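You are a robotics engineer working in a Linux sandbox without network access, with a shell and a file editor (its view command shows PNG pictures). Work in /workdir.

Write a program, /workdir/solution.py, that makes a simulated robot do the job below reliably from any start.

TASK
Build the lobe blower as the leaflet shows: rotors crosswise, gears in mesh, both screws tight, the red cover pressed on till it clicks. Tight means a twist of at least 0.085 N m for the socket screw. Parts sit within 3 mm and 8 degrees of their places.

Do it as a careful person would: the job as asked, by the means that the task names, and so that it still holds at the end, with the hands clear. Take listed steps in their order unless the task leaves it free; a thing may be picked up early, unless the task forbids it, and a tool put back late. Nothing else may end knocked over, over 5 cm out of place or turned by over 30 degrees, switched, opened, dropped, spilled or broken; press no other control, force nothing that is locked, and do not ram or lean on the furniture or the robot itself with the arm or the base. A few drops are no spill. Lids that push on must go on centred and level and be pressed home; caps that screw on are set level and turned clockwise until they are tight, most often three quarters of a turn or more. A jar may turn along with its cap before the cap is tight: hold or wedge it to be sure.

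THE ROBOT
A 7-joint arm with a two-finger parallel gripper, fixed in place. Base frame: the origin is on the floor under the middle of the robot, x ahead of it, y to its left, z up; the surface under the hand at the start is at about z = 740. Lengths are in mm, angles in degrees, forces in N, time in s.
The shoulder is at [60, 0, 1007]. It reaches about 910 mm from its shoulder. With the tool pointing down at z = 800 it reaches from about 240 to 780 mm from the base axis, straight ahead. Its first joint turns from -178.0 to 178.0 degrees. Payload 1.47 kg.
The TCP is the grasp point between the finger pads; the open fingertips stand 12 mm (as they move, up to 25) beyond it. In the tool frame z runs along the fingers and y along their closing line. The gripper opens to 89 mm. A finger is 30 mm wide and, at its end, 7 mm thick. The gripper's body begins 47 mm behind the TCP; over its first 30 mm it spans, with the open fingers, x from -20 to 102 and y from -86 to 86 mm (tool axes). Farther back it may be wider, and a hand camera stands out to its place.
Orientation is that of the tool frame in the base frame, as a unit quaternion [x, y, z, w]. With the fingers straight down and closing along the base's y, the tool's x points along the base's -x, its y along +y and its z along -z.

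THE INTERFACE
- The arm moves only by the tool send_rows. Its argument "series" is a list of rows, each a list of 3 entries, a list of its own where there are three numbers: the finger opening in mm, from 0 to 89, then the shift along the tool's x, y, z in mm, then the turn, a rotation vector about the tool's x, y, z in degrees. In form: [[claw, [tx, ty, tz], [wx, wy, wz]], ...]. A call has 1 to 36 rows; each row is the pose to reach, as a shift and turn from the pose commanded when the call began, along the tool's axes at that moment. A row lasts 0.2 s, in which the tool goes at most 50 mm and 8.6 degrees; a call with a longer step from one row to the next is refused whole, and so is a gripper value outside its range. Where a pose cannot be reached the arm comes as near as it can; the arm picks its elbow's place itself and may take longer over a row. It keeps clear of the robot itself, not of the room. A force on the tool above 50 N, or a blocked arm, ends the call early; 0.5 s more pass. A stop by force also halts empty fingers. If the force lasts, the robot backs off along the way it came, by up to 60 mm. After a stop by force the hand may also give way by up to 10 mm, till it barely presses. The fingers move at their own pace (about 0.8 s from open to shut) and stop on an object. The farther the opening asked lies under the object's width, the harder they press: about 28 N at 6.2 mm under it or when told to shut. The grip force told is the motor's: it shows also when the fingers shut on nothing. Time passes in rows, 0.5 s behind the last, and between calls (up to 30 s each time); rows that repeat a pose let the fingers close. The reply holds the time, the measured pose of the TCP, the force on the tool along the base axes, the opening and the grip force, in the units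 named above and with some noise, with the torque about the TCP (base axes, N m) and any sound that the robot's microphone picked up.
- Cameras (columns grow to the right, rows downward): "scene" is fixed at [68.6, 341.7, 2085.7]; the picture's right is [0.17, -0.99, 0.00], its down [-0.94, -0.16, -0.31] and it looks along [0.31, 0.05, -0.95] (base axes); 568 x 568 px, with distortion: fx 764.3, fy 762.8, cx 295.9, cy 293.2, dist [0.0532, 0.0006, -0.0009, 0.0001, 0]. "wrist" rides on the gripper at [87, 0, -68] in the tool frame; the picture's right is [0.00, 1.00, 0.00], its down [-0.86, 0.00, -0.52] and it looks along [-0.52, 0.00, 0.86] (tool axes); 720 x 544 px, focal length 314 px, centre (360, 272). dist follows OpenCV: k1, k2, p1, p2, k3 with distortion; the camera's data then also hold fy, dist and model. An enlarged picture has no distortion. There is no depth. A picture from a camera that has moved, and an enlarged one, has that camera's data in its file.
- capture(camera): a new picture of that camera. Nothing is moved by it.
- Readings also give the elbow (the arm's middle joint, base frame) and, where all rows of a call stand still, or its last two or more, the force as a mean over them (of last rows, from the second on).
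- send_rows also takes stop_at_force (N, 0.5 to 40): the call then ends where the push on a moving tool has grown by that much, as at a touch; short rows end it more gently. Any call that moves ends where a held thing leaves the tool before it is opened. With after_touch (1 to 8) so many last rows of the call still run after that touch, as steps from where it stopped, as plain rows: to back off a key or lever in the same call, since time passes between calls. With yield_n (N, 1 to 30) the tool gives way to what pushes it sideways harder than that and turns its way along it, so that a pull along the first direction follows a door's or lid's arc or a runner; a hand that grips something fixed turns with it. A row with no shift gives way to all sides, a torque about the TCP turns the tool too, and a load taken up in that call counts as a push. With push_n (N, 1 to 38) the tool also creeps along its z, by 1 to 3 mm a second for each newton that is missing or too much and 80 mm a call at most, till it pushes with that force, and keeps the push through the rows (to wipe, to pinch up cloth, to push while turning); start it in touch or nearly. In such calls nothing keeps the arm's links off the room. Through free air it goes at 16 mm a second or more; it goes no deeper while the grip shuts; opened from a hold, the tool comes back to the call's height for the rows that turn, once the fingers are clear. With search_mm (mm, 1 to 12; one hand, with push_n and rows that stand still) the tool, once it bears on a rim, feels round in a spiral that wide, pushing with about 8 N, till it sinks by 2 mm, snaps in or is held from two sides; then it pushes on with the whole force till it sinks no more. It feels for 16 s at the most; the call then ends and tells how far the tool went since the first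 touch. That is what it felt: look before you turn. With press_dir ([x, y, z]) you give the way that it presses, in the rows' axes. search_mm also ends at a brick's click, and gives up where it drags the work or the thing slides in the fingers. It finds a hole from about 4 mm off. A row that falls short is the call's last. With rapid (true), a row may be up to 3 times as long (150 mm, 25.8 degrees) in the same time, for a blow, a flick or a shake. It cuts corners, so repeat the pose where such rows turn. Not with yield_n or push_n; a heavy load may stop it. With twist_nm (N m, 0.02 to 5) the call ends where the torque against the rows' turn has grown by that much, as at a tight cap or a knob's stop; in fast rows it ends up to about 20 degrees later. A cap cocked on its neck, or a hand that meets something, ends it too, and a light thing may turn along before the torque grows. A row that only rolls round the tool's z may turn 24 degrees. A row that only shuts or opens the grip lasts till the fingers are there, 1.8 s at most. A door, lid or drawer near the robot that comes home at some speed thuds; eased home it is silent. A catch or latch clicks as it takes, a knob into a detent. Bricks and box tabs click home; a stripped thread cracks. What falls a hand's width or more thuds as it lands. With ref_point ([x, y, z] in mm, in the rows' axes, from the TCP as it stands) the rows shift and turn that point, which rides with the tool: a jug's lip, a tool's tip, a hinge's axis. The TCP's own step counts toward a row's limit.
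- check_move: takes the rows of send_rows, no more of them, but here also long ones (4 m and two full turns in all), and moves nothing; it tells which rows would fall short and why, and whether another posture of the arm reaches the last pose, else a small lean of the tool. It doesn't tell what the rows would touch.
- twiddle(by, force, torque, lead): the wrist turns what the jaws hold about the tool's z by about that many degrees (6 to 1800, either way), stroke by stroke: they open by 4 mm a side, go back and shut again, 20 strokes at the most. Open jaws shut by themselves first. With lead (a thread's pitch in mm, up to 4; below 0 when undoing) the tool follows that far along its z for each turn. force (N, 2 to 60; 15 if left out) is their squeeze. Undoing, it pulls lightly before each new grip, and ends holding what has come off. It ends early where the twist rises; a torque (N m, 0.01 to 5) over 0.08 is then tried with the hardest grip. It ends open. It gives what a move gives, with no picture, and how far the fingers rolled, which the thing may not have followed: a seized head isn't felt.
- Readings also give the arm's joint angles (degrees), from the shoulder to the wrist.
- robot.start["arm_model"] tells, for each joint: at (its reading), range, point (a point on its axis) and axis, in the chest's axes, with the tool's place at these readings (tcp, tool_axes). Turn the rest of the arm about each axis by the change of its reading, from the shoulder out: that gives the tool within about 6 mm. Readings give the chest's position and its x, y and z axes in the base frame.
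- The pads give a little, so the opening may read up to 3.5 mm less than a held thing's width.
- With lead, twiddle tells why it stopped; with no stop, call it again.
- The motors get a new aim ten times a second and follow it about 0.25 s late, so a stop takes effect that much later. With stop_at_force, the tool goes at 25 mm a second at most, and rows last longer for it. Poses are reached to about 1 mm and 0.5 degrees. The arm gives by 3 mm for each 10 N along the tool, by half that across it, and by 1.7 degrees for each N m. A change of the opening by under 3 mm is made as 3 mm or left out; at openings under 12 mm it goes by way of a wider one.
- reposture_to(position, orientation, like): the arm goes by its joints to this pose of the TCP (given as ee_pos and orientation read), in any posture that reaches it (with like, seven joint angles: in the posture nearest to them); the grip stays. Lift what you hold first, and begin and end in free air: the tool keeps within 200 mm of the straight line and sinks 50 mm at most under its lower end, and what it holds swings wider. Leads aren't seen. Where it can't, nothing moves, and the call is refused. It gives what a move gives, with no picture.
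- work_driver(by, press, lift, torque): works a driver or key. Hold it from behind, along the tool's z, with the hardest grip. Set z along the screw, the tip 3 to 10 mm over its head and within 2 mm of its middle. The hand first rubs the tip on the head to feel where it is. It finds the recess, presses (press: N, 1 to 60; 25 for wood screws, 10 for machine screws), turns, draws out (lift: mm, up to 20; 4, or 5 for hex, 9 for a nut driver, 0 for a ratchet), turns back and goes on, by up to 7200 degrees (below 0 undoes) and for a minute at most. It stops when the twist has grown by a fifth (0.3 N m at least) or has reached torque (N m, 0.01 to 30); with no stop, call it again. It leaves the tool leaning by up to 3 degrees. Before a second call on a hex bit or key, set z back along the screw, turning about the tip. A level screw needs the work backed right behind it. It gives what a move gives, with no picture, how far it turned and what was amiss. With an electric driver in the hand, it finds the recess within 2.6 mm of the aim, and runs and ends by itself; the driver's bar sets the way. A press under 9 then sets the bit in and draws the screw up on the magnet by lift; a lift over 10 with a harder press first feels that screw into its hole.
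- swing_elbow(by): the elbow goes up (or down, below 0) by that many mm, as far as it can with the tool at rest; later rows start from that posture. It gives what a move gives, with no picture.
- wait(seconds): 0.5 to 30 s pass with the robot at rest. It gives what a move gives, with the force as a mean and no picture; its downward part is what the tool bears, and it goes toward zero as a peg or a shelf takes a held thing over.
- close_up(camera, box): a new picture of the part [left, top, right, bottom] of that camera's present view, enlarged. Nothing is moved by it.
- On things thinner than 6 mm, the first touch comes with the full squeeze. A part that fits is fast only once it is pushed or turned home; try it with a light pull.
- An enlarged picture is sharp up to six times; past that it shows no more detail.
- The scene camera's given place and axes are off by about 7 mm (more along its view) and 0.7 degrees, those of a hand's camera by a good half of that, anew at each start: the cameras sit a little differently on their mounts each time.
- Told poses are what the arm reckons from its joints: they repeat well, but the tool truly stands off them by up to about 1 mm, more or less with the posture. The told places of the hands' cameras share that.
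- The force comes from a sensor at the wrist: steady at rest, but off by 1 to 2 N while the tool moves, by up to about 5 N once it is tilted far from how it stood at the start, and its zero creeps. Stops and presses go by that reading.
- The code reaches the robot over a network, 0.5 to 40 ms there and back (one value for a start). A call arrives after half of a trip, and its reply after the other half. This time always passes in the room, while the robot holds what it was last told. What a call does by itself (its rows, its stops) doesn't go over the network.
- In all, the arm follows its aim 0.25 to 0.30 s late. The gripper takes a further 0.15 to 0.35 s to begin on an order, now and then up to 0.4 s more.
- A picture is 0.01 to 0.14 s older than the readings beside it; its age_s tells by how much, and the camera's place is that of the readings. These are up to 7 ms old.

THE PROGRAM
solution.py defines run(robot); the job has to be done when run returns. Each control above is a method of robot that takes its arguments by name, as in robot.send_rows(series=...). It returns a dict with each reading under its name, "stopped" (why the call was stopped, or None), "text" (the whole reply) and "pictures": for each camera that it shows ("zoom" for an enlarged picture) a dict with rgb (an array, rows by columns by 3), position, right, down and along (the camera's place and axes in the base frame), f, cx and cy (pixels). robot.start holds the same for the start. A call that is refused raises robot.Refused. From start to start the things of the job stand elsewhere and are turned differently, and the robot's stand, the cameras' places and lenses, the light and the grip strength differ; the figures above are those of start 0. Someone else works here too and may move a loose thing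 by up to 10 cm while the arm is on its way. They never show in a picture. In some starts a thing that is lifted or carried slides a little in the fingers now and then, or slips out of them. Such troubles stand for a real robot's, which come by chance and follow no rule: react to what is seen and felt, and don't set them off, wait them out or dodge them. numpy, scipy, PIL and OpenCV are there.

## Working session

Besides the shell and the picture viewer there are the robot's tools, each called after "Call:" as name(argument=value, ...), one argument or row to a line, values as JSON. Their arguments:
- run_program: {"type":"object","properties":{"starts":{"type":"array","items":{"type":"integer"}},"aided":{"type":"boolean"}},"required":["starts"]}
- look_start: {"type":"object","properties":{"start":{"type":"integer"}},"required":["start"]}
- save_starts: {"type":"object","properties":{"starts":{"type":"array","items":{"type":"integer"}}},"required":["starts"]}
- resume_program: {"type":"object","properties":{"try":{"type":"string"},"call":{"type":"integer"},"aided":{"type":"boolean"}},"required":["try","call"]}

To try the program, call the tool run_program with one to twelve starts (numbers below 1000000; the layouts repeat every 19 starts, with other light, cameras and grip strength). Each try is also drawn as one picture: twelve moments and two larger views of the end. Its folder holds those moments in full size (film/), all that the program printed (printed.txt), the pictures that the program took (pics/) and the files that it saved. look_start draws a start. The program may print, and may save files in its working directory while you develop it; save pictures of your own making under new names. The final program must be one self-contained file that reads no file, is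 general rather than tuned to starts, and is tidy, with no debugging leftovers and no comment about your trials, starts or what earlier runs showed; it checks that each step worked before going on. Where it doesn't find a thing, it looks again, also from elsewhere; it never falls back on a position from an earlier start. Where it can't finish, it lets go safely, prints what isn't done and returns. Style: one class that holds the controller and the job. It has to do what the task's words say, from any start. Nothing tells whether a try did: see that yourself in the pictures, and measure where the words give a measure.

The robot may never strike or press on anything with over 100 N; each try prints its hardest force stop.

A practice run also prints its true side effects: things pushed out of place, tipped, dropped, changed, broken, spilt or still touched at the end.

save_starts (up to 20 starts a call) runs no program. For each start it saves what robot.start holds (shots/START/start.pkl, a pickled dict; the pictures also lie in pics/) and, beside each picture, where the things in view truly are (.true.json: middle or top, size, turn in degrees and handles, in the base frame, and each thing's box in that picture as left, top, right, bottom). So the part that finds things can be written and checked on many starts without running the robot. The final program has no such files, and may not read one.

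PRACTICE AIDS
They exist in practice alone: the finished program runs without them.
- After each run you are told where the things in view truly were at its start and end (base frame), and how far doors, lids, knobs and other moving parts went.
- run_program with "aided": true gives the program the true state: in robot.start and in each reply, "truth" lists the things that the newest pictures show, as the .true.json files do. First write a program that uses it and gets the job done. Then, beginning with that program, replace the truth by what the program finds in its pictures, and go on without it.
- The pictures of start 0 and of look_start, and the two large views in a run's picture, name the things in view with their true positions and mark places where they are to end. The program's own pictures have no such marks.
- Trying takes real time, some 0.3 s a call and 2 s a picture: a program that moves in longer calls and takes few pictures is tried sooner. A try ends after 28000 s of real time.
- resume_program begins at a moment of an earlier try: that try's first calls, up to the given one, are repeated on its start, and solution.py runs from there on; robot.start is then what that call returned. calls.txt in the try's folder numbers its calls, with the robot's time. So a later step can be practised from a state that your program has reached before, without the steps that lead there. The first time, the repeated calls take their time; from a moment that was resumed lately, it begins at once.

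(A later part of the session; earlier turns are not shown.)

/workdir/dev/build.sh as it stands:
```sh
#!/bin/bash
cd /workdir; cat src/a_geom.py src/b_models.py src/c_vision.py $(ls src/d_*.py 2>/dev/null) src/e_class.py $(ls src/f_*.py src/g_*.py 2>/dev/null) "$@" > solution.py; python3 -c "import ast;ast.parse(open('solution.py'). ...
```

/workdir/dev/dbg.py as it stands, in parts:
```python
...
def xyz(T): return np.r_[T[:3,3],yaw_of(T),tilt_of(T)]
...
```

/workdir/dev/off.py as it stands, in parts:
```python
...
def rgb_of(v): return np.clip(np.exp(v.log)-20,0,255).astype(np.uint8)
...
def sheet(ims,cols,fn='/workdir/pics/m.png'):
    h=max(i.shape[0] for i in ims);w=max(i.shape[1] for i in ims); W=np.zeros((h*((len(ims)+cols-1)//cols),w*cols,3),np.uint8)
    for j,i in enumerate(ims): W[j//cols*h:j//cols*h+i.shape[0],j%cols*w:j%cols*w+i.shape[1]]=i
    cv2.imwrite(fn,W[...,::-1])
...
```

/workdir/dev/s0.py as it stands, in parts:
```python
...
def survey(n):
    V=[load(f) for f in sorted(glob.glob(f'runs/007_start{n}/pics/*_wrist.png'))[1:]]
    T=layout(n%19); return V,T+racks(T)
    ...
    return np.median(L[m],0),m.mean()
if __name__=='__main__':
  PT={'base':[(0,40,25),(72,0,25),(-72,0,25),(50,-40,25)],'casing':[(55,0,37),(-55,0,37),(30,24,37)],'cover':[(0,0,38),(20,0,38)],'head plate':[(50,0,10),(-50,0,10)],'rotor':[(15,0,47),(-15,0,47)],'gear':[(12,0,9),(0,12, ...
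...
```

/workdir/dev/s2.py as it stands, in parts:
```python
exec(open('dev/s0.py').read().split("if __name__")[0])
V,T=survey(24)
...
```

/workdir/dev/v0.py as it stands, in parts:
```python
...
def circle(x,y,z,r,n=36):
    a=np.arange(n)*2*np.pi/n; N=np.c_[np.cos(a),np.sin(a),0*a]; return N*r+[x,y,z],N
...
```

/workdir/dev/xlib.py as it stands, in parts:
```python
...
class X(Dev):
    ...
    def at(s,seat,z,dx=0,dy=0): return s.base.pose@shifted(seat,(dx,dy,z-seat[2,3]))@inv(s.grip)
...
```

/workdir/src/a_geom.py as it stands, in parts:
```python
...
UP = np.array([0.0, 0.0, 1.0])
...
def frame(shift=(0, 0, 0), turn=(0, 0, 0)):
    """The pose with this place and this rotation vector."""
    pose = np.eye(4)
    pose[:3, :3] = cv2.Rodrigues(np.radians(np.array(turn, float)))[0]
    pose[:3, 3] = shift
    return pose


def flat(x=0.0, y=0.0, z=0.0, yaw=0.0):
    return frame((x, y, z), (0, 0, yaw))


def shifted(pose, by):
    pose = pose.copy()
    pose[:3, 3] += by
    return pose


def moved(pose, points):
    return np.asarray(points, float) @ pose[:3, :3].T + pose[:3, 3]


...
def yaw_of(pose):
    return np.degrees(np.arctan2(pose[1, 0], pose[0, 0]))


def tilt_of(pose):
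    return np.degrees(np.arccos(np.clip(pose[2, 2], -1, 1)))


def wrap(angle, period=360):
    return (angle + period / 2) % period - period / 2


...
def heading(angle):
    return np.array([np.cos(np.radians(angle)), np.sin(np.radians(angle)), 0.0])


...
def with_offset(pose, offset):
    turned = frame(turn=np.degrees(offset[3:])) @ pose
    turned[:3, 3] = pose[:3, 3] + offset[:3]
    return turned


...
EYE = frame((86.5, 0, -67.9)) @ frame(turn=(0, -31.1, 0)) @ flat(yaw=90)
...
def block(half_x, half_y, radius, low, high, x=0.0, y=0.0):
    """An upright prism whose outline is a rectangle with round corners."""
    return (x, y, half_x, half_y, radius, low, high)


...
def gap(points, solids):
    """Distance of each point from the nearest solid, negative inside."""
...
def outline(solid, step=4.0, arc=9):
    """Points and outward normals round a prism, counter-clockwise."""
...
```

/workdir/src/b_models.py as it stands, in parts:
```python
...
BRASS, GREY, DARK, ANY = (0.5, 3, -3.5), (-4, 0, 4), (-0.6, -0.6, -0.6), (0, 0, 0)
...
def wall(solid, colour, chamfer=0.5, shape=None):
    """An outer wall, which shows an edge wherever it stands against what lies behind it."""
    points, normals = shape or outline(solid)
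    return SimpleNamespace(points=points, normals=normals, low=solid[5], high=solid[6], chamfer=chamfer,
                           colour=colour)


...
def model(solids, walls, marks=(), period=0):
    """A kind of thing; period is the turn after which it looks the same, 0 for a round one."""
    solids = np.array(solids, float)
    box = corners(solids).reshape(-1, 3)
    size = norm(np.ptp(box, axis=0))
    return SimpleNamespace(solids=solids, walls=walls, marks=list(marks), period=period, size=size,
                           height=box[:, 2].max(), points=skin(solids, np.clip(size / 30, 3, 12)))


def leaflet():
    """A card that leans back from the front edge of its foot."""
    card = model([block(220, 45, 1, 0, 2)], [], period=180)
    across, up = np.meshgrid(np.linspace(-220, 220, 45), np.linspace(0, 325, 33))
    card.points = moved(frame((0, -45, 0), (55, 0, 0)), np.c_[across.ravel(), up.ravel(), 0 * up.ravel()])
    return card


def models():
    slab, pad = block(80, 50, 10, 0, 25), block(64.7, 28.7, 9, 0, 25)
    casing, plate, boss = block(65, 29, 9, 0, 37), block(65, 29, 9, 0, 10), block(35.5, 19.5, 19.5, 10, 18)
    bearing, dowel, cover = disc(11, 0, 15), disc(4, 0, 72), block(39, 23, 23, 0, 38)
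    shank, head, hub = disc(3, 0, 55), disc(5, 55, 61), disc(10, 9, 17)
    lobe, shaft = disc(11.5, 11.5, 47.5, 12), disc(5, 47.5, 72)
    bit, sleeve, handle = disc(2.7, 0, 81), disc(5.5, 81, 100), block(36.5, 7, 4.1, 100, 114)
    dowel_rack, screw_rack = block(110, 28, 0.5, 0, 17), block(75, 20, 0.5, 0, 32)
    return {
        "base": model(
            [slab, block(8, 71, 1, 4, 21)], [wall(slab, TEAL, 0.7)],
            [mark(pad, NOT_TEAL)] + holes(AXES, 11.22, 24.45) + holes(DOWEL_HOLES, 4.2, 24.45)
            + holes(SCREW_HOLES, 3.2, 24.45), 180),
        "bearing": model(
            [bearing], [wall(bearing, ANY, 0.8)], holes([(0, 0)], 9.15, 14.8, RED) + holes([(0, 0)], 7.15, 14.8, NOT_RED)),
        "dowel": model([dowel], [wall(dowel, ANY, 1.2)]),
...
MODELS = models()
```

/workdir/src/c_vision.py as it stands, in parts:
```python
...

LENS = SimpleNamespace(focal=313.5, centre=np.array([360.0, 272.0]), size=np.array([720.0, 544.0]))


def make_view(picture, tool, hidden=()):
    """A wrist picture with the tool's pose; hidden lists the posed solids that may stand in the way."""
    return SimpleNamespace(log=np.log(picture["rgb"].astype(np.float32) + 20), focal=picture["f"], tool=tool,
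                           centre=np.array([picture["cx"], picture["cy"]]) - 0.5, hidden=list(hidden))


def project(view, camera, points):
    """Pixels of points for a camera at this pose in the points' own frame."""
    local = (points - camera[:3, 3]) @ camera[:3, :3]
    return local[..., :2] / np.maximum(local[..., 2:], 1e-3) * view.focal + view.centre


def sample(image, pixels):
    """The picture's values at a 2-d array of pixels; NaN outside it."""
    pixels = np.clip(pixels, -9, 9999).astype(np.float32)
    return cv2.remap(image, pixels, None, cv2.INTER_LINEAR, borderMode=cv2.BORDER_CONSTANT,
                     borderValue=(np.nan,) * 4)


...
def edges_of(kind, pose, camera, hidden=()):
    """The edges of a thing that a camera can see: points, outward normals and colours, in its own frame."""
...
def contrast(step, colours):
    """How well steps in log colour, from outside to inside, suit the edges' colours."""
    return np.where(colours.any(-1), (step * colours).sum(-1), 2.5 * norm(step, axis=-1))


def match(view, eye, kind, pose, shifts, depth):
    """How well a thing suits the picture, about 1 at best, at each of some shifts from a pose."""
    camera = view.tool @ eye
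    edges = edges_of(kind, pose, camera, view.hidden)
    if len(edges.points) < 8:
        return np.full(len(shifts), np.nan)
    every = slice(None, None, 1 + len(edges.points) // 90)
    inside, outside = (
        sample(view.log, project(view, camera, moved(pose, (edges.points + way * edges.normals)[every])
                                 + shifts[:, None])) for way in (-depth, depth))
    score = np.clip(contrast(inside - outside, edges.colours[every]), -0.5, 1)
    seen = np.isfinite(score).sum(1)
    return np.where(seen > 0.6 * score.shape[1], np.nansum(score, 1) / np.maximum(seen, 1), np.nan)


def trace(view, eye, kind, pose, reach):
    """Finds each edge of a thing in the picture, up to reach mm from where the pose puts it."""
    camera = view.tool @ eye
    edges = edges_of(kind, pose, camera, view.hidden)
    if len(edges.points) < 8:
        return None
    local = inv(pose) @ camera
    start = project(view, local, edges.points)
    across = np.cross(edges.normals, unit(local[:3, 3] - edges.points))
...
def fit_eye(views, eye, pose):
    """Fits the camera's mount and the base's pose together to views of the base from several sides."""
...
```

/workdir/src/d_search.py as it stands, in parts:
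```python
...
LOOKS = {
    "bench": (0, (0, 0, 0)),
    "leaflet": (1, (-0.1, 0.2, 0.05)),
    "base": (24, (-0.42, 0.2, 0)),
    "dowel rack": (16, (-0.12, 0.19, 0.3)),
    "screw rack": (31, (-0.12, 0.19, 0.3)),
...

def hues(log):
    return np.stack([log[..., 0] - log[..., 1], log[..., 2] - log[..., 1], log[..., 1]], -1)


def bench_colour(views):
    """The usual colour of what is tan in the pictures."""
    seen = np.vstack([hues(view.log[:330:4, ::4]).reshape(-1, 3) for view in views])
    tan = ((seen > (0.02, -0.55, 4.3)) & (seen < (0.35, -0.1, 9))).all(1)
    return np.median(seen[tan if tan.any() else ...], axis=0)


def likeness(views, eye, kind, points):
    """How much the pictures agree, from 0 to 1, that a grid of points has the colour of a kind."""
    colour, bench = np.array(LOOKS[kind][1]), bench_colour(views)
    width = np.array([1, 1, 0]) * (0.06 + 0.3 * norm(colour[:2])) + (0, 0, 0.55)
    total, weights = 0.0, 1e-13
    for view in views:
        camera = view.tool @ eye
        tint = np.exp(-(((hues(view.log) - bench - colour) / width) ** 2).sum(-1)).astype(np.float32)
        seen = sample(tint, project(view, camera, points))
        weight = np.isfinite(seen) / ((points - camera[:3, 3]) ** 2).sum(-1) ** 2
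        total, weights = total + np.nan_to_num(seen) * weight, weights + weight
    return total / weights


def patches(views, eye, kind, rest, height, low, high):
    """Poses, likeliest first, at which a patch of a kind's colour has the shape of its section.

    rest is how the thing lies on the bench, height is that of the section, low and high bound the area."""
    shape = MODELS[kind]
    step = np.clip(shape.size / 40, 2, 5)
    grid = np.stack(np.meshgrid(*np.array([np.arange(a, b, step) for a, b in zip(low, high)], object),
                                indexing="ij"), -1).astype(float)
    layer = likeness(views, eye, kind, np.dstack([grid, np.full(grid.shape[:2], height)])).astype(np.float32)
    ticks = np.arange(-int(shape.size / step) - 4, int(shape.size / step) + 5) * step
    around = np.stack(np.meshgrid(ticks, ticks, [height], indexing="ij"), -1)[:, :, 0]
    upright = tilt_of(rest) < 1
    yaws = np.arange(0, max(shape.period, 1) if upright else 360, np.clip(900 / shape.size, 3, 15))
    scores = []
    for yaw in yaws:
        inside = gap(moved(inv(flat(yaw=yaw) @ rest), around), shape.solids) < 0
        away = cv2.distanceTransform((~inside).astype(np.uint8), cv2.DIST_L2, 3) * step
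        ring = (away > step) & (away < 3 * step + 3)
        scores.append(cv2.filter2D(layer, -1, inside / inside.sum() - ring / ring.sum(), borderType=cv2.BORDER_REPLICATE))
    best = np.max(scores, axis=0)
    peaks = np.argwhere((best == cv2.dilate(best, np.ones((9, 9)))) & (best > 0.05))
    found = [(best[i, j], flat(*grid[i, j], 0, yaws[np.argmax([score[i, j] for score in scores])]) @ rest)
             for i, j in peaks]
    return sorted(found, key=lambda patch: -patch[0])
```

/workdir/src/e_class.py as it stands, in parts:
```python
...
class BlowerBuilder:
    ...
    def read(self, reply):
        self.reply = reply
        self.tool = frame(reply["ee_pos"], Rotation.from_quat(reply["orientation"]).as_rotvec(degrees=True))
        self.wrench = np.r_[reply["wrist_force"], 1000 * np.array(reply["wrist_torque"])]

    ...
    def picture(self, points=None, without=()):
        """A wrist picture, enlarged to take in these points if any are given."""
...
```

```bash
cd /workdir && python3 - <<'EOF'
p='src/d_search.py'; s=open(p).read()
s=s[:s.index('def patches(')]+'''def stencil(kind, rest, height, step):
    """Points that should show a thing's colour and points round them that shouldn't, as it rests on the bench."""
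    if kind == "leaflet":
        card = MODELS[kind].points
        card = card[np.isin(card[:, 2], np.unique(card[:, 2])[:24:4])]
        ends = card[abs(card[:, 0]) > 195] * (1.17, 1, 1)
        return card, np.vstack([ends, card[card[:, 2] < 1] - (0, 12, 0)])
    ticks = np.arange(-MODELS[kind].size - 12, MODELS[kind].size + 12, step / 2)
    plane = np.stack(np.meshgrid(ticks, ticks, [height]), -1)[:, :, 0]
    inside = gap(moved(inv(rest), plane), MODELS[kind].solids) < 0
    away = cv2.distanceTransform((~inside).astype(np.uint8), cv2.DIST_L2, 3) * step / 2
    return plane[inside], plane[(away > step) & (away < 3 * step + 3)]


def patches(views, eye, kind, rest, height, table, area):
    """Poses within an area, likeliest first, at which a patch has a kind's colour and shape.

    rest is how the thing lies on the bench, and height how far over the bench it is looked for."""
    shape = MODELS[kind]
    step = 8 if kind == "leaflet" else np.clip(shape.size / 40, 2, 5)
    grid = np.stack(np.meshgrid(*(np.arange(*span, step) for span in area), [table], indexing="ij"), -1)[:, :, 0]
    inside, ring = stencil(kind, rest, height, step)
    points = np.vstack([inside, ring])
    weights = np.r_[np.full(len(inside), 1 / len(inside)), np.full(len(ring), -1 / len(ring))]
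    layers = {z: likeness(views, eye, kind, grid + z * UP).astype(np.float32) for z in np.unique(points[:, 2])}
    half = int(norm(points[:, :2], axis=1).max() / step) + 1
    yaws = np.arange(0, max(shape.period, 1) if tilt_of(rest) < 1 else 360, np.clip(900 / shape.size, 3, 15))
    scores = np.zeros((len(yaws), *grid.shape[:2]), np.float32)
    for (score, yaw), (z, layer) in product(zip(scores, yaws), layers.items()):
        kernel, level = np.zeros((2 * half + 1, 2 * half + 1)), points[:, 2] == z
        cells = (moved(flat(yaw=yaw), points[level])[:, :2] / step).round().astype(int) + half
        np.add.at(kernel, tuple(cells.T), weights[level])
        score += cv2.filter2D(layer, -1, kernel, borderType=cv2.BORDER_REPLICATE)
    best = scores.max(0)
    peaks = np.argwhere((best == cv2.dilate(best, np.ones((9, 9)))) & (best > 0.05))
    return sorted(((best[i, j], flat(*grid[i, j], yaws[scores[:, i, j].argmax()]) @ rest) for i, j in peaks),
                  key=lambda patch: -patch[0])


def align(views, eye, kind, pose, reach, turns=(0,), step=None):
    """The pose nearby, shifted on the level and turned, at which the edges suit the pictures best, and how well."""
    step = step or reach / 5
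    ticks = np.arange(-reach, reach + step / 2, step)
    shifts = np.array(list(product(ticks, ticks, [0])))
    best = (-1.0, pose)
    for turn in turns:
        turned = with_offset(pose, np.r_[np.zeros(5), np.radians(turn)])
        total, weights = 0.0, 1e-13
        for view in views:
            score = match(view, eye, kind, turned, shifts, max(0.7 * step, 0.4))
            weight = np.isfinite(score) / norm((view.tool @ eye)[:3, 3] - pose[:3, 3]) ** 4
            total, weights = total + np.nan_to_num(score) * weight, weights + weight
        index = np.argmax(total / weights)
        best = max(best, ((total / weights)[index], shifted(turned, shifts[index])), key=lambda found: found[0])
    return best
'''
open(p,'w').write(s)
p='src/b_models.py'; s=open(p).read()
s=s.replace('''    """A card that leans back from the front edge of its foot."""
    card = model([block(220, 45, 1, 0, 2)], [], period=180)
''','''    """A card that leans back over its foot."""
    card = model([block(220, 93, 1, 0, 2)], [], period=360)
''').replace('frame((0, -45, 0), (55, 0, 0))','frame((0, -93, 0), (55, 0, 0))')
open(p,'w').write(s)
EOF
cat > dev/s3.py <<'EOF'
exec(open('dev/s0.py').read().split("if __name__")[0])
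ims=[]
for n in [0]+list(range(20,31)):
    V,T=survey(n); t0=time.time(); k='leaflet'
    F=patches(V,EYE,k,np.eye(4),0,740,((-50,1000),(-550,1000)))
    print(n,[(round(float(s),2),xyz(p)[[0,1,3]]) for s,p in F[:3]],round(time.time()-t0,1))
    P=F[0][1]; v=min(V,key=lambda v:norm(project(v,v.tool@EYE,moved(P,(0,-60,50)))-(450,200)))
    im=rgb_of(v).copy(); C=MODELS[k].points.reshape(33,45,3); B=np.vstack([C[0],C[-1],C[:,0],C[:,-1]])
    for p in project(v,v.tool@EYE,moved(P,B)): cv2.circle(im,tuple(np.clip(p,-99,9999).astype(int)),3,(255,0,255),-1)
    ims.append(cv2.resize(im,(360,272)))
sheet(ims,4)
EOF
python3 dev/s3.py
```

```text
{(np.float64(0.0), np.float64(-0.0), np.float64(1007.0))}
0 [(0.4, array([742., 594., -45.])), (0.32, array([ 718.,  994., -144.])), (0.31, array([966., 570.,   3.]))] 2.1
20 [(0.41, array([678., 618., -51.])), (0.28, array([ 758., -406.,  135.])), (0.28, array([ 958., -166.,  -42.]))] 2.0
21 [(0.41, array([ 950., -150.,  -45.])), (0.4, array([710., 434., -54.])), (0.38, array([ 998., -118., -177.]))] 1.9
22 [(0.41, array([806., 410., -48.])), (0.36, array([998.,  18.,  18.])), (0.35, array([830., 354., -36.]))] 2.0
23 [(0.51, array([702., -22., -90.])), (0.38, array([ 790.,   90., -177.])), (0.31, array([ 942., -534.,  -96.]))] 2.1
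24 [(0.49, array([614., 578., -39.])), (0.49, array([558., 570., -39.])), (0.37, array([ 958., -262.,  -51.]))] 1.9
25 [(0.44, array([630., 562., -45.])), (0.35, array([ 566.,  698., -120.])), (0.34, array([ 614.,  690., -144.]))] 1.8
26 [(0.49, array([646., 530., -39.])), (0.48, array([606., 514., -39.])), (0.41, array([ 590.,  642., -144.]))] 2.0
27 [(0.42, array([686., 578., -42.])), (0.36, array([ -26., -374.,   21.])), (0.34, array([ 934., -214.,  -45.]))] 2.1
28 [(0.47, array([702., 434., -42.])), (0.45, array([654., 426., -42.])), (0.41, array([ 662.,  554., -147.]))] 2.0
29 [(0.48, array([526., 634., -45.])), (0.39, array([ 502.,  762., -138.])), (0.3, array([750., 554., -12.]))] 2.0
30 [(0.53, array([558., 618., -39.])), (0.36, array([478., 682., -39.])), (0.29, array([686., 626., -99.]))] 1.8
```

View /workdir/pics/m.png

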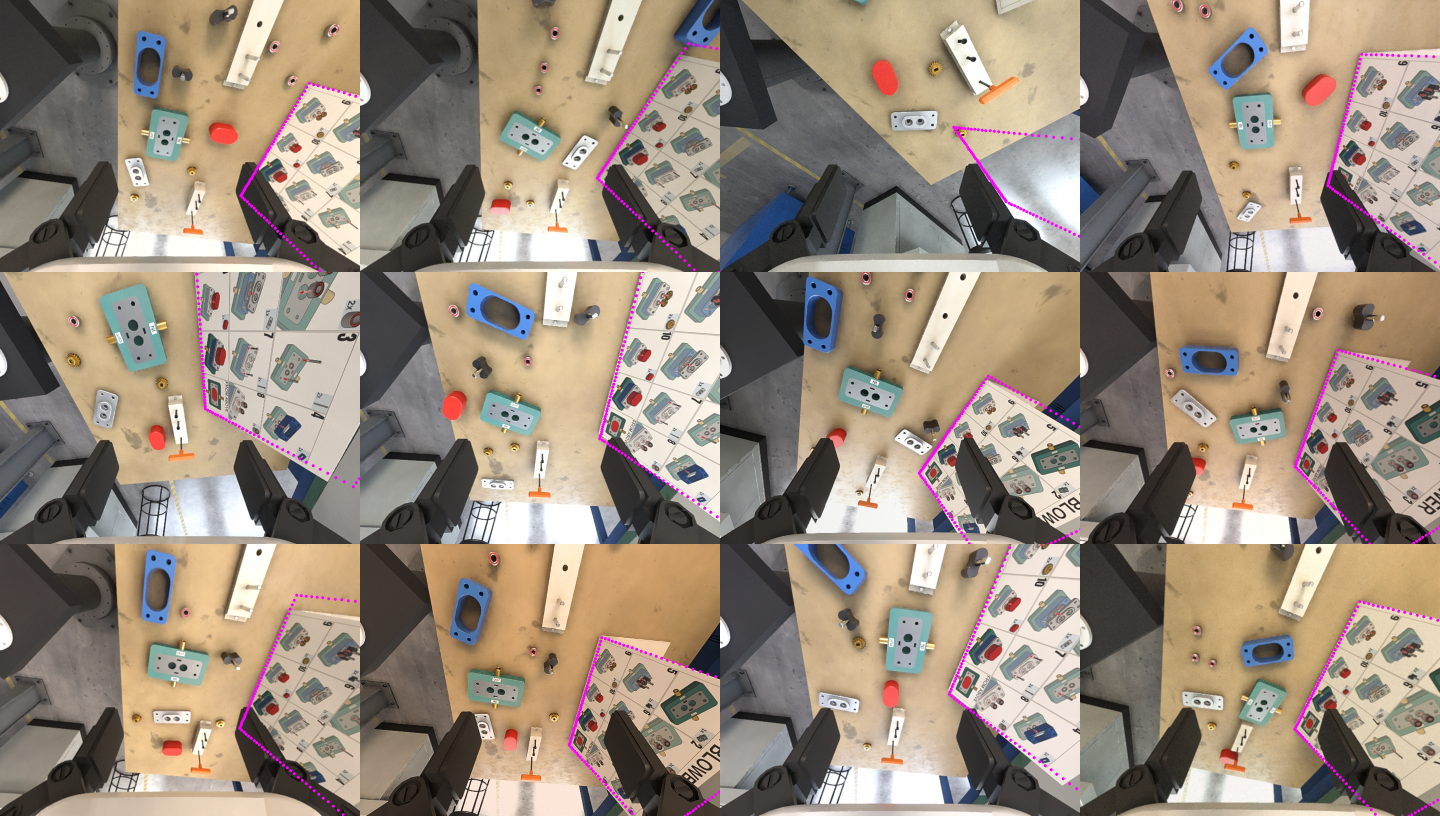

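```bash
cd /workdir && python3 - <<'EOF'
p='src/b_models.py'; s=open(p).read()
a=s.index('def leaflet():'); b=s.index('def models():'); s=s[:a]+s[b:]
s=s.replace('dowel_rack, screw_rack = block(110, 28, 0.5, 0, 17), block(75, 20, 0.5, 0, 32)','dowel_rack, screw_rack, card = block(110, 28, 0.5, 0, 17), block(75, 20, 0.5, 0, 32), block(220, 162, 1, -2, 0)')
s=s.replace('leaflet()','model([card], [wall(card, GREY, 0)], period=180)').replace('np.clip(size / 30, 3, 12)','np.clip(size / 30, 3, 8)')
open(p,'w').write(s)
p='src/d_search.py'; s=open(p).read()
a=s.index('    if kind == "leaflet":'); b=s.index('    ticks = np.arange(-MODELS')
s=s[:a]+'''    if kind == "leaflet":
        card = moved(rest, list(product(np.arange(-255, 256, 10), np.arange(-155, 50, 40), [0]))).round(3)
        inside = abs(card[:, 0]) < 220
        return card[inside], np.vstack([card[~inside], card[card[:, 2] < 9] - (0, 18, 0)])
'''+s[b:]
s=s.replace('''

def hues(''','''STANDS = {"leaflet": frame((0, 0, 134), (55, 0, 0)), "key": flat(z=5), "dowel": flat(z=5), "screw": flat(z=5)}


def hues(''')
s+='''

def overlap(kind, pose, other):
    """Whether a thing at a pose would stand where another does, as seen from above."""
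    first, second = moved(pose, MODELS[kind].points), moved(other.pose, MODELS[other.kind].points)
    hulls = [cv2.convexHull(points[:, :2].astype(np.float32)) for points in (first, second)]
    return cv2.intersectConvexConvex(*hulls)[0] > 0.4 * min(map(cv2.contourArea, hulls))


def candidates(views, eye, kind, table, area, others, rest=None, count=5):
    """Things of a kind that the pictures show within an area and clear of the others, best first."""
    standing = rest is None
    rest = STANDS.get(kind, np.eye(4)) if standing else rest
    height = LOOKS[kind][0] if standing else np.median(moved(rest, MODELS[kind].points)[:, 2])
    shape, found = MODELS[kind], []
    for likely, pose in patches(views, eye, kind, rest, height, table, area):
        if len(found) >= count:
            break
        if any(overlap(kind, pose, other) for other in others + found):
            continue
        reach = np.clip(shape.size / 15, 7, 35)
        turn = np.clip(600 / shape.size, 2, 7) * (shape.period > 0 or not standing)
        for share in (1, 0.35):
            score, pose = align(views, eye, kind, pose, reach * share, np.unique(np.arange(-2, 3) * turn * share))
        found.append(SimpleNamespace(kind=kind, pose=pose, merit=score * np.sqrt(likely), score=score, likely=likely))
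    return sorted(found, key=lambda thing: -thing.merit)
'''
open(p,'w').write(s)
EOF
cat > dev/s4.py <<'EOF'
exec(open('dev/s0.py').read().split("if __name__")[0])
import sys
R={}; ims=[]
COUNT={'base':1,'leaflet':1,'dowel rack':1,'screw rack':1,'casing':1,'cover':1,'head plate':1,'rotor':2,'gear':2,'bearing':4,'key':1}
for n in [0]+list(range(20,31)):
    V,T=survey(n); t0=time.time(); things=[]
    P=[p for k,p in T if k=='base'][0]; W=[v for v in V if (abs(project(v,v.tool@EYE,P[:3,3])-(360,200))<(300,190)).all()]
    eye,pb,err=fit_eye(W,EYE,P)
    for k,c in COUNT.items():
        F=candidates(V,eye,k,740,((-50,1000),(-550,1000)),[] if k=='key' else things,count=c+3); things+=F[:c]
        tr=[p for kk,p in T if kk==k]
        if k=='leaflet':
            P=F[0].pose; v=min(V,key=lambda v:norm(project(v,v.tool@eye,moved(P,(0,-100,0)))-(450,200)))
            im=rgb_of(v).copy()
            for p in project(v,v.tool@eye,moved(P,outline(MODELS[k].solids[0],10)[0])): cv2.circle(im,tuple(np.clip(p,-99,9999).astype(int)),3,(255,0,255),-1)
            ims.append(cv2.resize(im,(360,272))); tr=[P]
        d=[min((norm(f.pose[:2,3]-q[:2,3]),abs(wrap(yaw_of(f.pose)-yaw_of(q),180))*(k not in('gear','bearing'))) for q in tr) for f in F[:c]]
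        R.setdefault(k,[]).append((F[c-1].merit,F[c].merit if len(F)>c else 0,*np.max(d,0)))
    print(n,len(W),round(err,2),'t',round(time.time()-t0,1),end=' | ')
for k,r in R.items():
    r=np.array(r); print('\n',k,'\n good',r[:,0],'\n bad ',r[:,1],'err',r[:,2:].max(0),end='')
sheet(ims,4)
EOF
python3 dev/s4.py
```

```text
{(np.float64(0.0), np.float64(-0.0), np.float64(1007.0))}
0 3 0.5 t 22.5 | 20 3 0.59 t 22.2 | 21 3 0.42 t 21.4 | 22 3 0.41 t 21.6 | 23 5 0.51 t 24.3 | 24 4 0.48 t 21.6 | 25 3 0.43 t 17.5 | 26 3 0.47 t 20.0 | 27 3 0.51 t 20.5 | 28 4 0.33 t 20.4 | 29 3 0.48 t 20.6 | 30 3 0.61 t 18.2 | 
 base 
 good [0.32 0.29 0.35 0.35 0.32 0.35 0.4  0.3  0.27 0.32 0.29 0.27] 
 bad  [0.02 0.02 0.03 0.02 0.02 0.02 0.02 0.02 0.02 0.03 0.02 0.01] err [10.55  0.79]
 leaflet 
 good [0.08 0.16 0.15 0.18 0.22 0.24 0.26 0.31 0.2  0.28 0.26 0.46] 
 bad  [0.03 0.15 0.14 0.11 0.06 0.21 0.05 0.05 0.12 0.06 0.07 0.22] err [0. 0.]
 dowel rack 
 good [0.32 0.26 0.32 0.23 0.25 0.27 0.33 0.29 0.22 0.49 0.25 0.26] 
 bad  [0.15 0.16 0.11 0.13 0.1  0.14 0.17 0.11 0.13 0.11 0.12 0.17] err [17.71  1.05]
 screw rack 
 good [0.18 0.12 0.2  0.16 0.31 0.22 0.2  0.18 0.2  0.29 0.15 0.25] 
 bad  [0.09 0.12 0.08 0.1  0.09 0.07 0.1  0.05 0.07 0.1  0.07 0.17] err [10.85  1.01]
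 casing 
 good [0.23 0.14 0.27 0.28 0.21 0.29 0.28 0.21 0.19 0.26 0.2  0.17] 
 bad  [0.02 0.01 0.   0.   0.01 0.02 0.02 0.01 0.01 0.01 0.01 0.02] err [9.83 1.18]
 cover 
 good [0.18 0.16 0.22 0.12 0.2  0.2  0.19 0.19 0.15 0.28 0.2  0.14] 
 bad  [0.   0.   0.   0.   0.   0.01 0.   0.   0.   0.   0.   0.  ] err [10.63  3.37]
 head plate 
 good [0.35 0.31 0.37 0.29 0.3  0.26 0.34 0.26 0.26 0.36 0.24 0.21] 
 bad  [0.02 0.03 0.04 0.03 0.02 0.04 0.03 0.04 0.03 0.03 0.02 0.03] err [11.65  1.26]
 rotor 
 good [0.29 0.18 0.22 0.26 0.26 0.26 0.3  0.19 0.13 0.4  0.22 0.17] 
 bad  [0.09 0.09 0.06 0.12 0.1  0.11 0.07 0.04 0.05 0.14 0.07 0.11] err [9.93 6.27]
 gear 
 good [0.14 0.14 0.2  0.19 0.14 0.17 0.18 0.16 0.12 0.18 0.14 0.12] 
 bad  [0.   0.01 0.06 0.02 0.02 0.06 0.05 0.06 0.01 0.05 0.05 0.  ] err [12.33  0.  ]
 bearing 
 good [0.03 0.09 0.11 0.14 0.1  0.11 0.14 0.1  0.08 0.13 0.11 0.08] 
 bad  [0.03 0.03 0.03 0.05 0.05 0.04 0.06 0.03 0.03 0.04 0.06 0.03] err [360.65   0.  ]
 key 
 good [0.16 0.12 0.18 0.15 0.18 0.14 0.21 0.18 0.16 0.21 0.13 0.12] 
 bad  [0.   0.   0.   0.01 0.   0.   0.   0.   0.   0.   0.   0.  ] err [12.49  6.2 ]
```

View /workdir/pics/m.png

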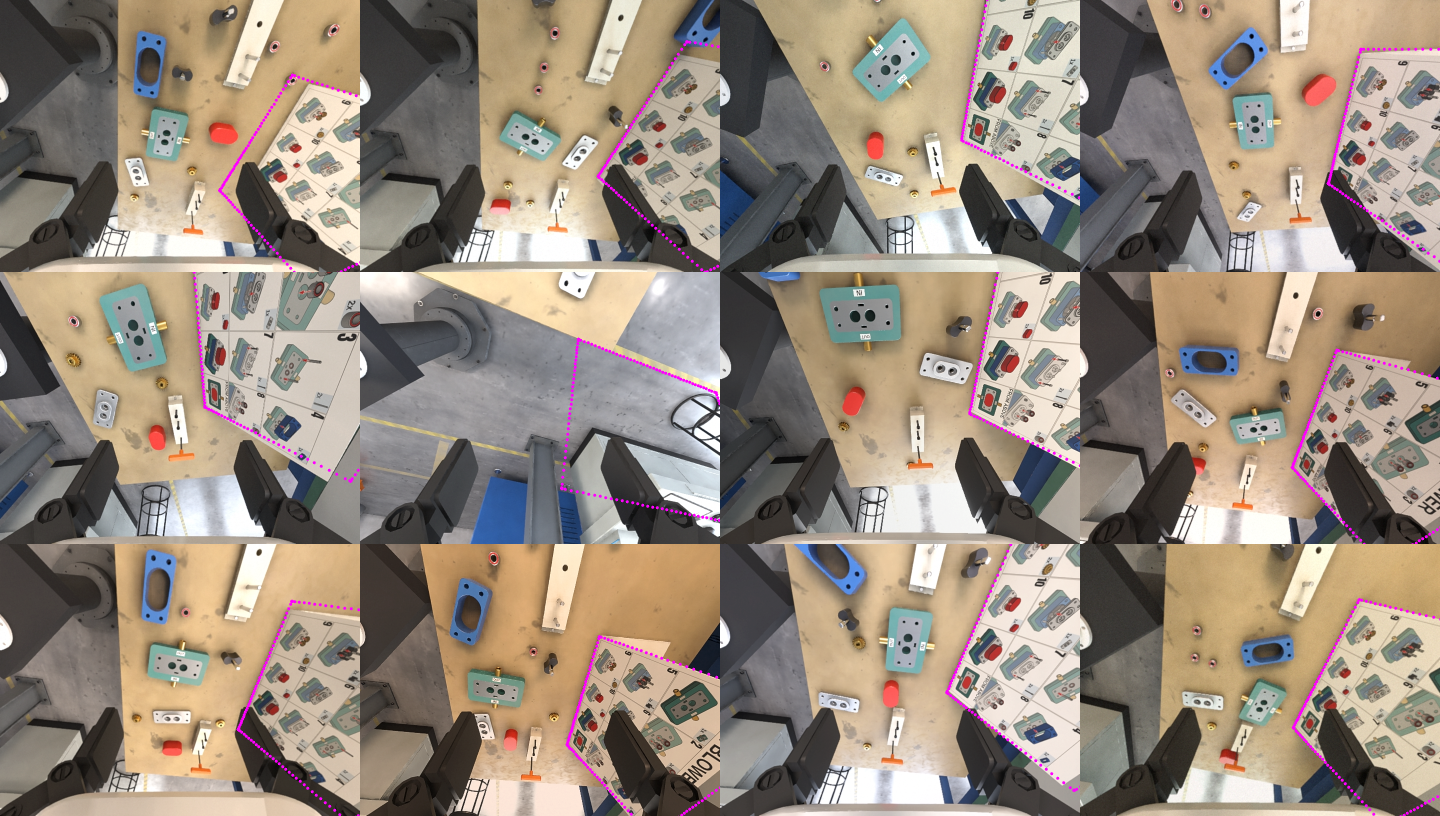

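```bash
cd /workdir && python3 - <<'EOF'
p='src/c_vision.py'; s=open(p).read()
a=s.index('def match('); b=s.index('def trace(')
s=s[:a]+'''def match(view, eye, kind, pose, shifts, depth):
    """How well a thing's edges suit the picture (1 at best) and what share of them it shows, at some shifts."""
    camera = view.tool @ eye
    edges = edges_of(kind, pose, camera, view.hidden)
    if len(edges.points) < 8:
        return np.zeros(len(shifts)), np.zeros(len(shifts))
    every = slice(None, None, 1 + len(edges.points) // 120)
    inside, outside = (
        sample(view.log, project(view, camera, moved(pose, (edges.points + way * edges.normals)[every])
                                 + shifts[:, None])) for way in (-depth, depth))
    score = np.clip(contrast(inside - outside, edges.colours[every]), -0.5, 1)
    return np.nan_to_num(score).mean(1), np.isfinite(score).mean(1)


'''+s[b:]
open(p,'w').write(s)
p='src/d_search.py'; s=open(p).read()
a=s.index('    best = (-1.0, pose)'); b=s.index('def overlap(')
s=s[:a]+'''    weights = np.array([norm((view.tool @ eye)[:3, 3] - pose[:3, 3]) ** -4 for view in views])
    best = (-1.0, pose)
    for turn in turns:
        turned = with_offset(pose, np.r_[np.zeros(5), np.radians(turn)])
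        total, seen = np.tensordot(weights, [match(view, eye, kind, turned, shifts, max(0.7 * step, 0.4))
                                             for view in views], 1)
        scores = total / np.maximum(seen, 0.6 * weights.max())
        best = max(best, (scores.max(), shifted(turned, shifts[scores.argmax()])), key=lambda found: found[0])
    return best


'''+s[b:]
s=s.replace('''    layers = {z: likeness(views, eye, kind, grid + z * UP).astype(np.float32) for z in np.unique(points[:, 2])}
''','''    layers = {z: likeness(views, eye, kind, grid + z * UP).astype(np.float32) for z in np.unique(points[:, 2])}
''')
s=s.replace('''        if any(overlap(kind, pose, other) for other in others + found):
            continue
''','''        rim = moved(pose, MODELS[kind].points)
        rim = (rim[rim[:, 2] < rim[:, 2].min() + 3] * (1, 1, 0) + table * UP)[::4]
        around = np.array([rim + 15 * heading(angle) for angle in range(0, 360, 45)])
        if (any(overlap(kind, pose, other) for other in others + found)
                or likeness(views, eye, "bench", around).max(0).mean() < 0.3):
            continue
''')
open(p,'w').write(s)
EOF
sed -i 's/eye,pb,err=fit_eye(W,EYE,P)/eye,err=EYE,0/' dev/s4.py; python3 - <<'EOF'
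p='/workdir/src/d_search.py'; s=open(p).read()
a=s.index('def likeness('); b=s.index('def stencil(')
s=s[:a]+'''def likeness(views, eye, kind, points):
    """How much the pictures agree, from 0 to 1, that a grid of points has the colour of a kind."""
    colour, total, weights = np.array(LOOKS[kind][1]), 0.0, 1e-13
    width = np.array([1, 1, 0]) * (0.07 + 0.3 * norm(colour[:2])) + (0, 0, 0.55)
    for view in views:
        camera = view.tool @ eye
        seen = hues(sample(view.log, project(view, camera, points))) - view.bench
        tint = np.exp(-(((seen - colour) / width) ** 2).sum(-1))
        weight = np.isfinite(tint) / ((points - camera[:3, 3]) ** 2).sum(-1) ** 2
        total, weights = total + np.nan_to_num(tint) * weight, weights + weight
    return total / weights


'''+s[b:]
a=s.index('def hues('); b=s.index('def likeness('); s=s[:a]+s[b:]
open(p,'w').write(s)
p='/workdir/src/c_vision.py'; s=open(p).read()
a=s.index('def make_view('); b=s.index('def project(')
s=s[:a]+'''def hues(log):
    """The logarithms of red to green, of blue to green, and of green."""
    return np.stack([log[..., 0] - log[..., 1], log[..., 2] - log[..., 1], log[..., 1]], -1)


def make_view(picture, tool, hidden=()):
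    """A wrist picture with the tool's pose; hidden lists the posed solids that may stand in the way."""
    log = np.log(picture["rgb"].astype(np.float32) + 20)
    colours = hues(log[::4, ::4]).reshape(-1, 3)
    tan = colours[((colours > (0.02, -0.55, 4.3)) & (colours < (0.35, -0.1, 9))).all(1)]
    return SimpleNamespace(log=log, focal=picture["f"], centre=np.array([picture["cx"], picture["cy"]]) - 0.5,
                           tool=tool, hidden=list(hidden), bench=np.median(tan, axis=0) if len(tan) > 1200 else TAN)


'''+s[b:]
s=s.replace('size=np.array([720.0, 544.0]))\n','size=np.array([720.0, 544.0]))\nTAN = np.array([0.14, -0.24, 5.2])\n')
open(p,'w').write(s)
EOF
python3 dev/s4.py
```

```text
{(np.float64(0.0), np.float64(-0.0), np.float64(1007.0))}Traceback (most recent call last):
  File "/workdir/dev/s4.py", line 18, in <module>
    R.setdefault(k,[]).append((F[c-1].merit,F[c].merit if len(F)>c else 0,*np.max(d,0)))
                               ~^^^^^
IndexError: list index out of range
```

View /workdir/pics/m.png

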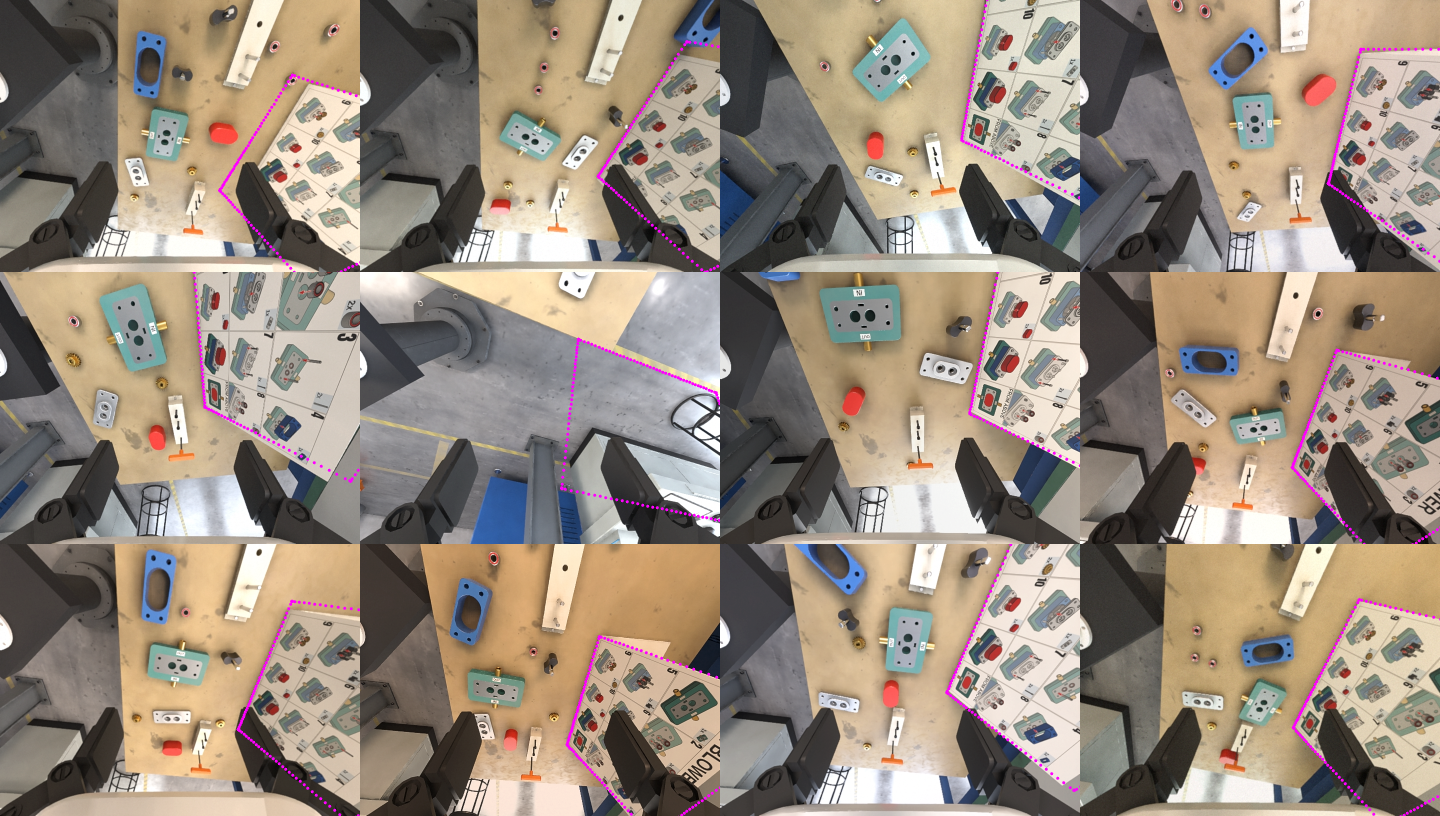

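```bash
cd /workdir && sed -i 's/around = np.array(\[rim + 15 \* heading(angle) for angle in range(0, 360, 45)\])/around = np.array([rim + 45 * heading(angle) for angle in range(0, 360, 45)])/' src/d_search.py && python3 dev/s4.py
```

```text
{(np.float64(0.0), np.float64(-0.0), np.float64(1007.0))}
0 3 0 t 21.2 | 20 3 0 t 19.4 | 21 3 0 t 18.8 | 22 3 0 t 19.9 | 23 5 0 t 23.3 | 24 4 0 t 20.1 | 25 3 0 t 17.8 | 26 3 0 t 19.1 | 27 3 0 t 19.7 | 28 4 0 t 19.6 | 29 3 0 t 19.6 | 30 3 0 t 15.6 | 
 base 
 good [0.25 0.24 0.23 0.35 0.31 0.27 0.32 0.24 0.2  0.25 0.25 0.29] 
 bad  [0.04 0.03 0.02 0.02 0.03 0.02 0.02 0.03 0.02 0.04 0.02 0.02] err [5.21 0.88]
 leaflet 
 good [0.35 0.29 0.21 0.27 0.27 0.3  0.31 0.31 0.24 0.31 0.27 0.38] 
 bad  [0.12 0.11 0.1  0.08 0.05 0.08 0.19 0.05 0.06 0.1  0.08 0.2 ] err [0. 0.]
 dowel rack 
 good [0.26 0.25 0.27 0.27 0.33 0.29 0.33 0.25 0.25 0.46 0.26 0.33] 
 bad  [0.14 0.14 0.1  0.1  0.12 0.12 0.18 0.15 0.17 0.13 0.12 0.15] err [14.46  0.65]
 screw rack 
 good [0.18 0.17 0.16 0.16 0.34 0.19 0.2  0.15 0.19 0.22 0.18 0.21] 
 bad  [0.09 0.13 0.08 0.1  0.08 0.08 0.11 0.05 0.09 0.1  0.07 0.05] err [16.32  1.52]
 casing 
 good [0.19 0.16 0.17 0.27 0.27 0.23 0.26 0.16 0.15 0.19 0.21 0.19] 
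 bad  [0.02 0.02 0.   0.   0.   0.   0.05 0.   0.   0.01 0.   0.  ] err [5.96 1.36]
 cover 
 good [0.16 0.16 0.17 0.12 0.19 0.14 0.18 0.18 0.11 0.25 0.19 0.14] 
 bad  [0. 0. 0. 0. 0. 0. 0. 0. 0. 0. 0. 0.] err [5.69 2.99]
 head plate 
 good [0.3  0.27 0.25 0.29 0.3  0.26 0.29 0.18 0.27 0.33 0.29 0.3 ] 
 bad  [0.03 0.02 0.04 0.03 0.02 0.02 0.02 0.03 0.02 0.03 0.02 0.03] err [5.19 1.99]
 rotor 
 good [0.23 0.18 0.17 0.25 0.26 0.21 0.27 0.15 0.12 0.26 0.22 0.2 ] 
 bad  [0.09 0.08 0.1  0.12 0.06 0.08 0.08 0.03 0.05 0.16 0.07 0.11] err [8.79 4.87]
 gear 
 good [0.12 0.13 0.15 0.2  0.22 0.16 0.18 0.13 0.1  0.19 0.14 0.12] 
 bad  [0.01 0.01 0.02 0.03 0.02 0.03 0.   0.04 0.02 0.02 0.01 0.  ] err [6.67 0.  ]
 bearing 
 good [0.12 0.09 0.09 0.14 0.1  0.09 0.14 0.1  0.07 0.1  0.12 0.1 ] 
 bad  [0.02 0.02 0.03 0.05 0.03 0.04 0.07 0.02 0.05 0.03 0.07 0.03] err [8.23 0.  ]
 key 
 good [0.14 0.13 0.12 0.15 0.19 0.13 0.15 0.15 0.12 0.17 0.14 0.13] 
 bad  [0. 0. 0. 0. 0. 0. 0. 0. 0. 0. 0. 0.] err [7.21 7.53]
```

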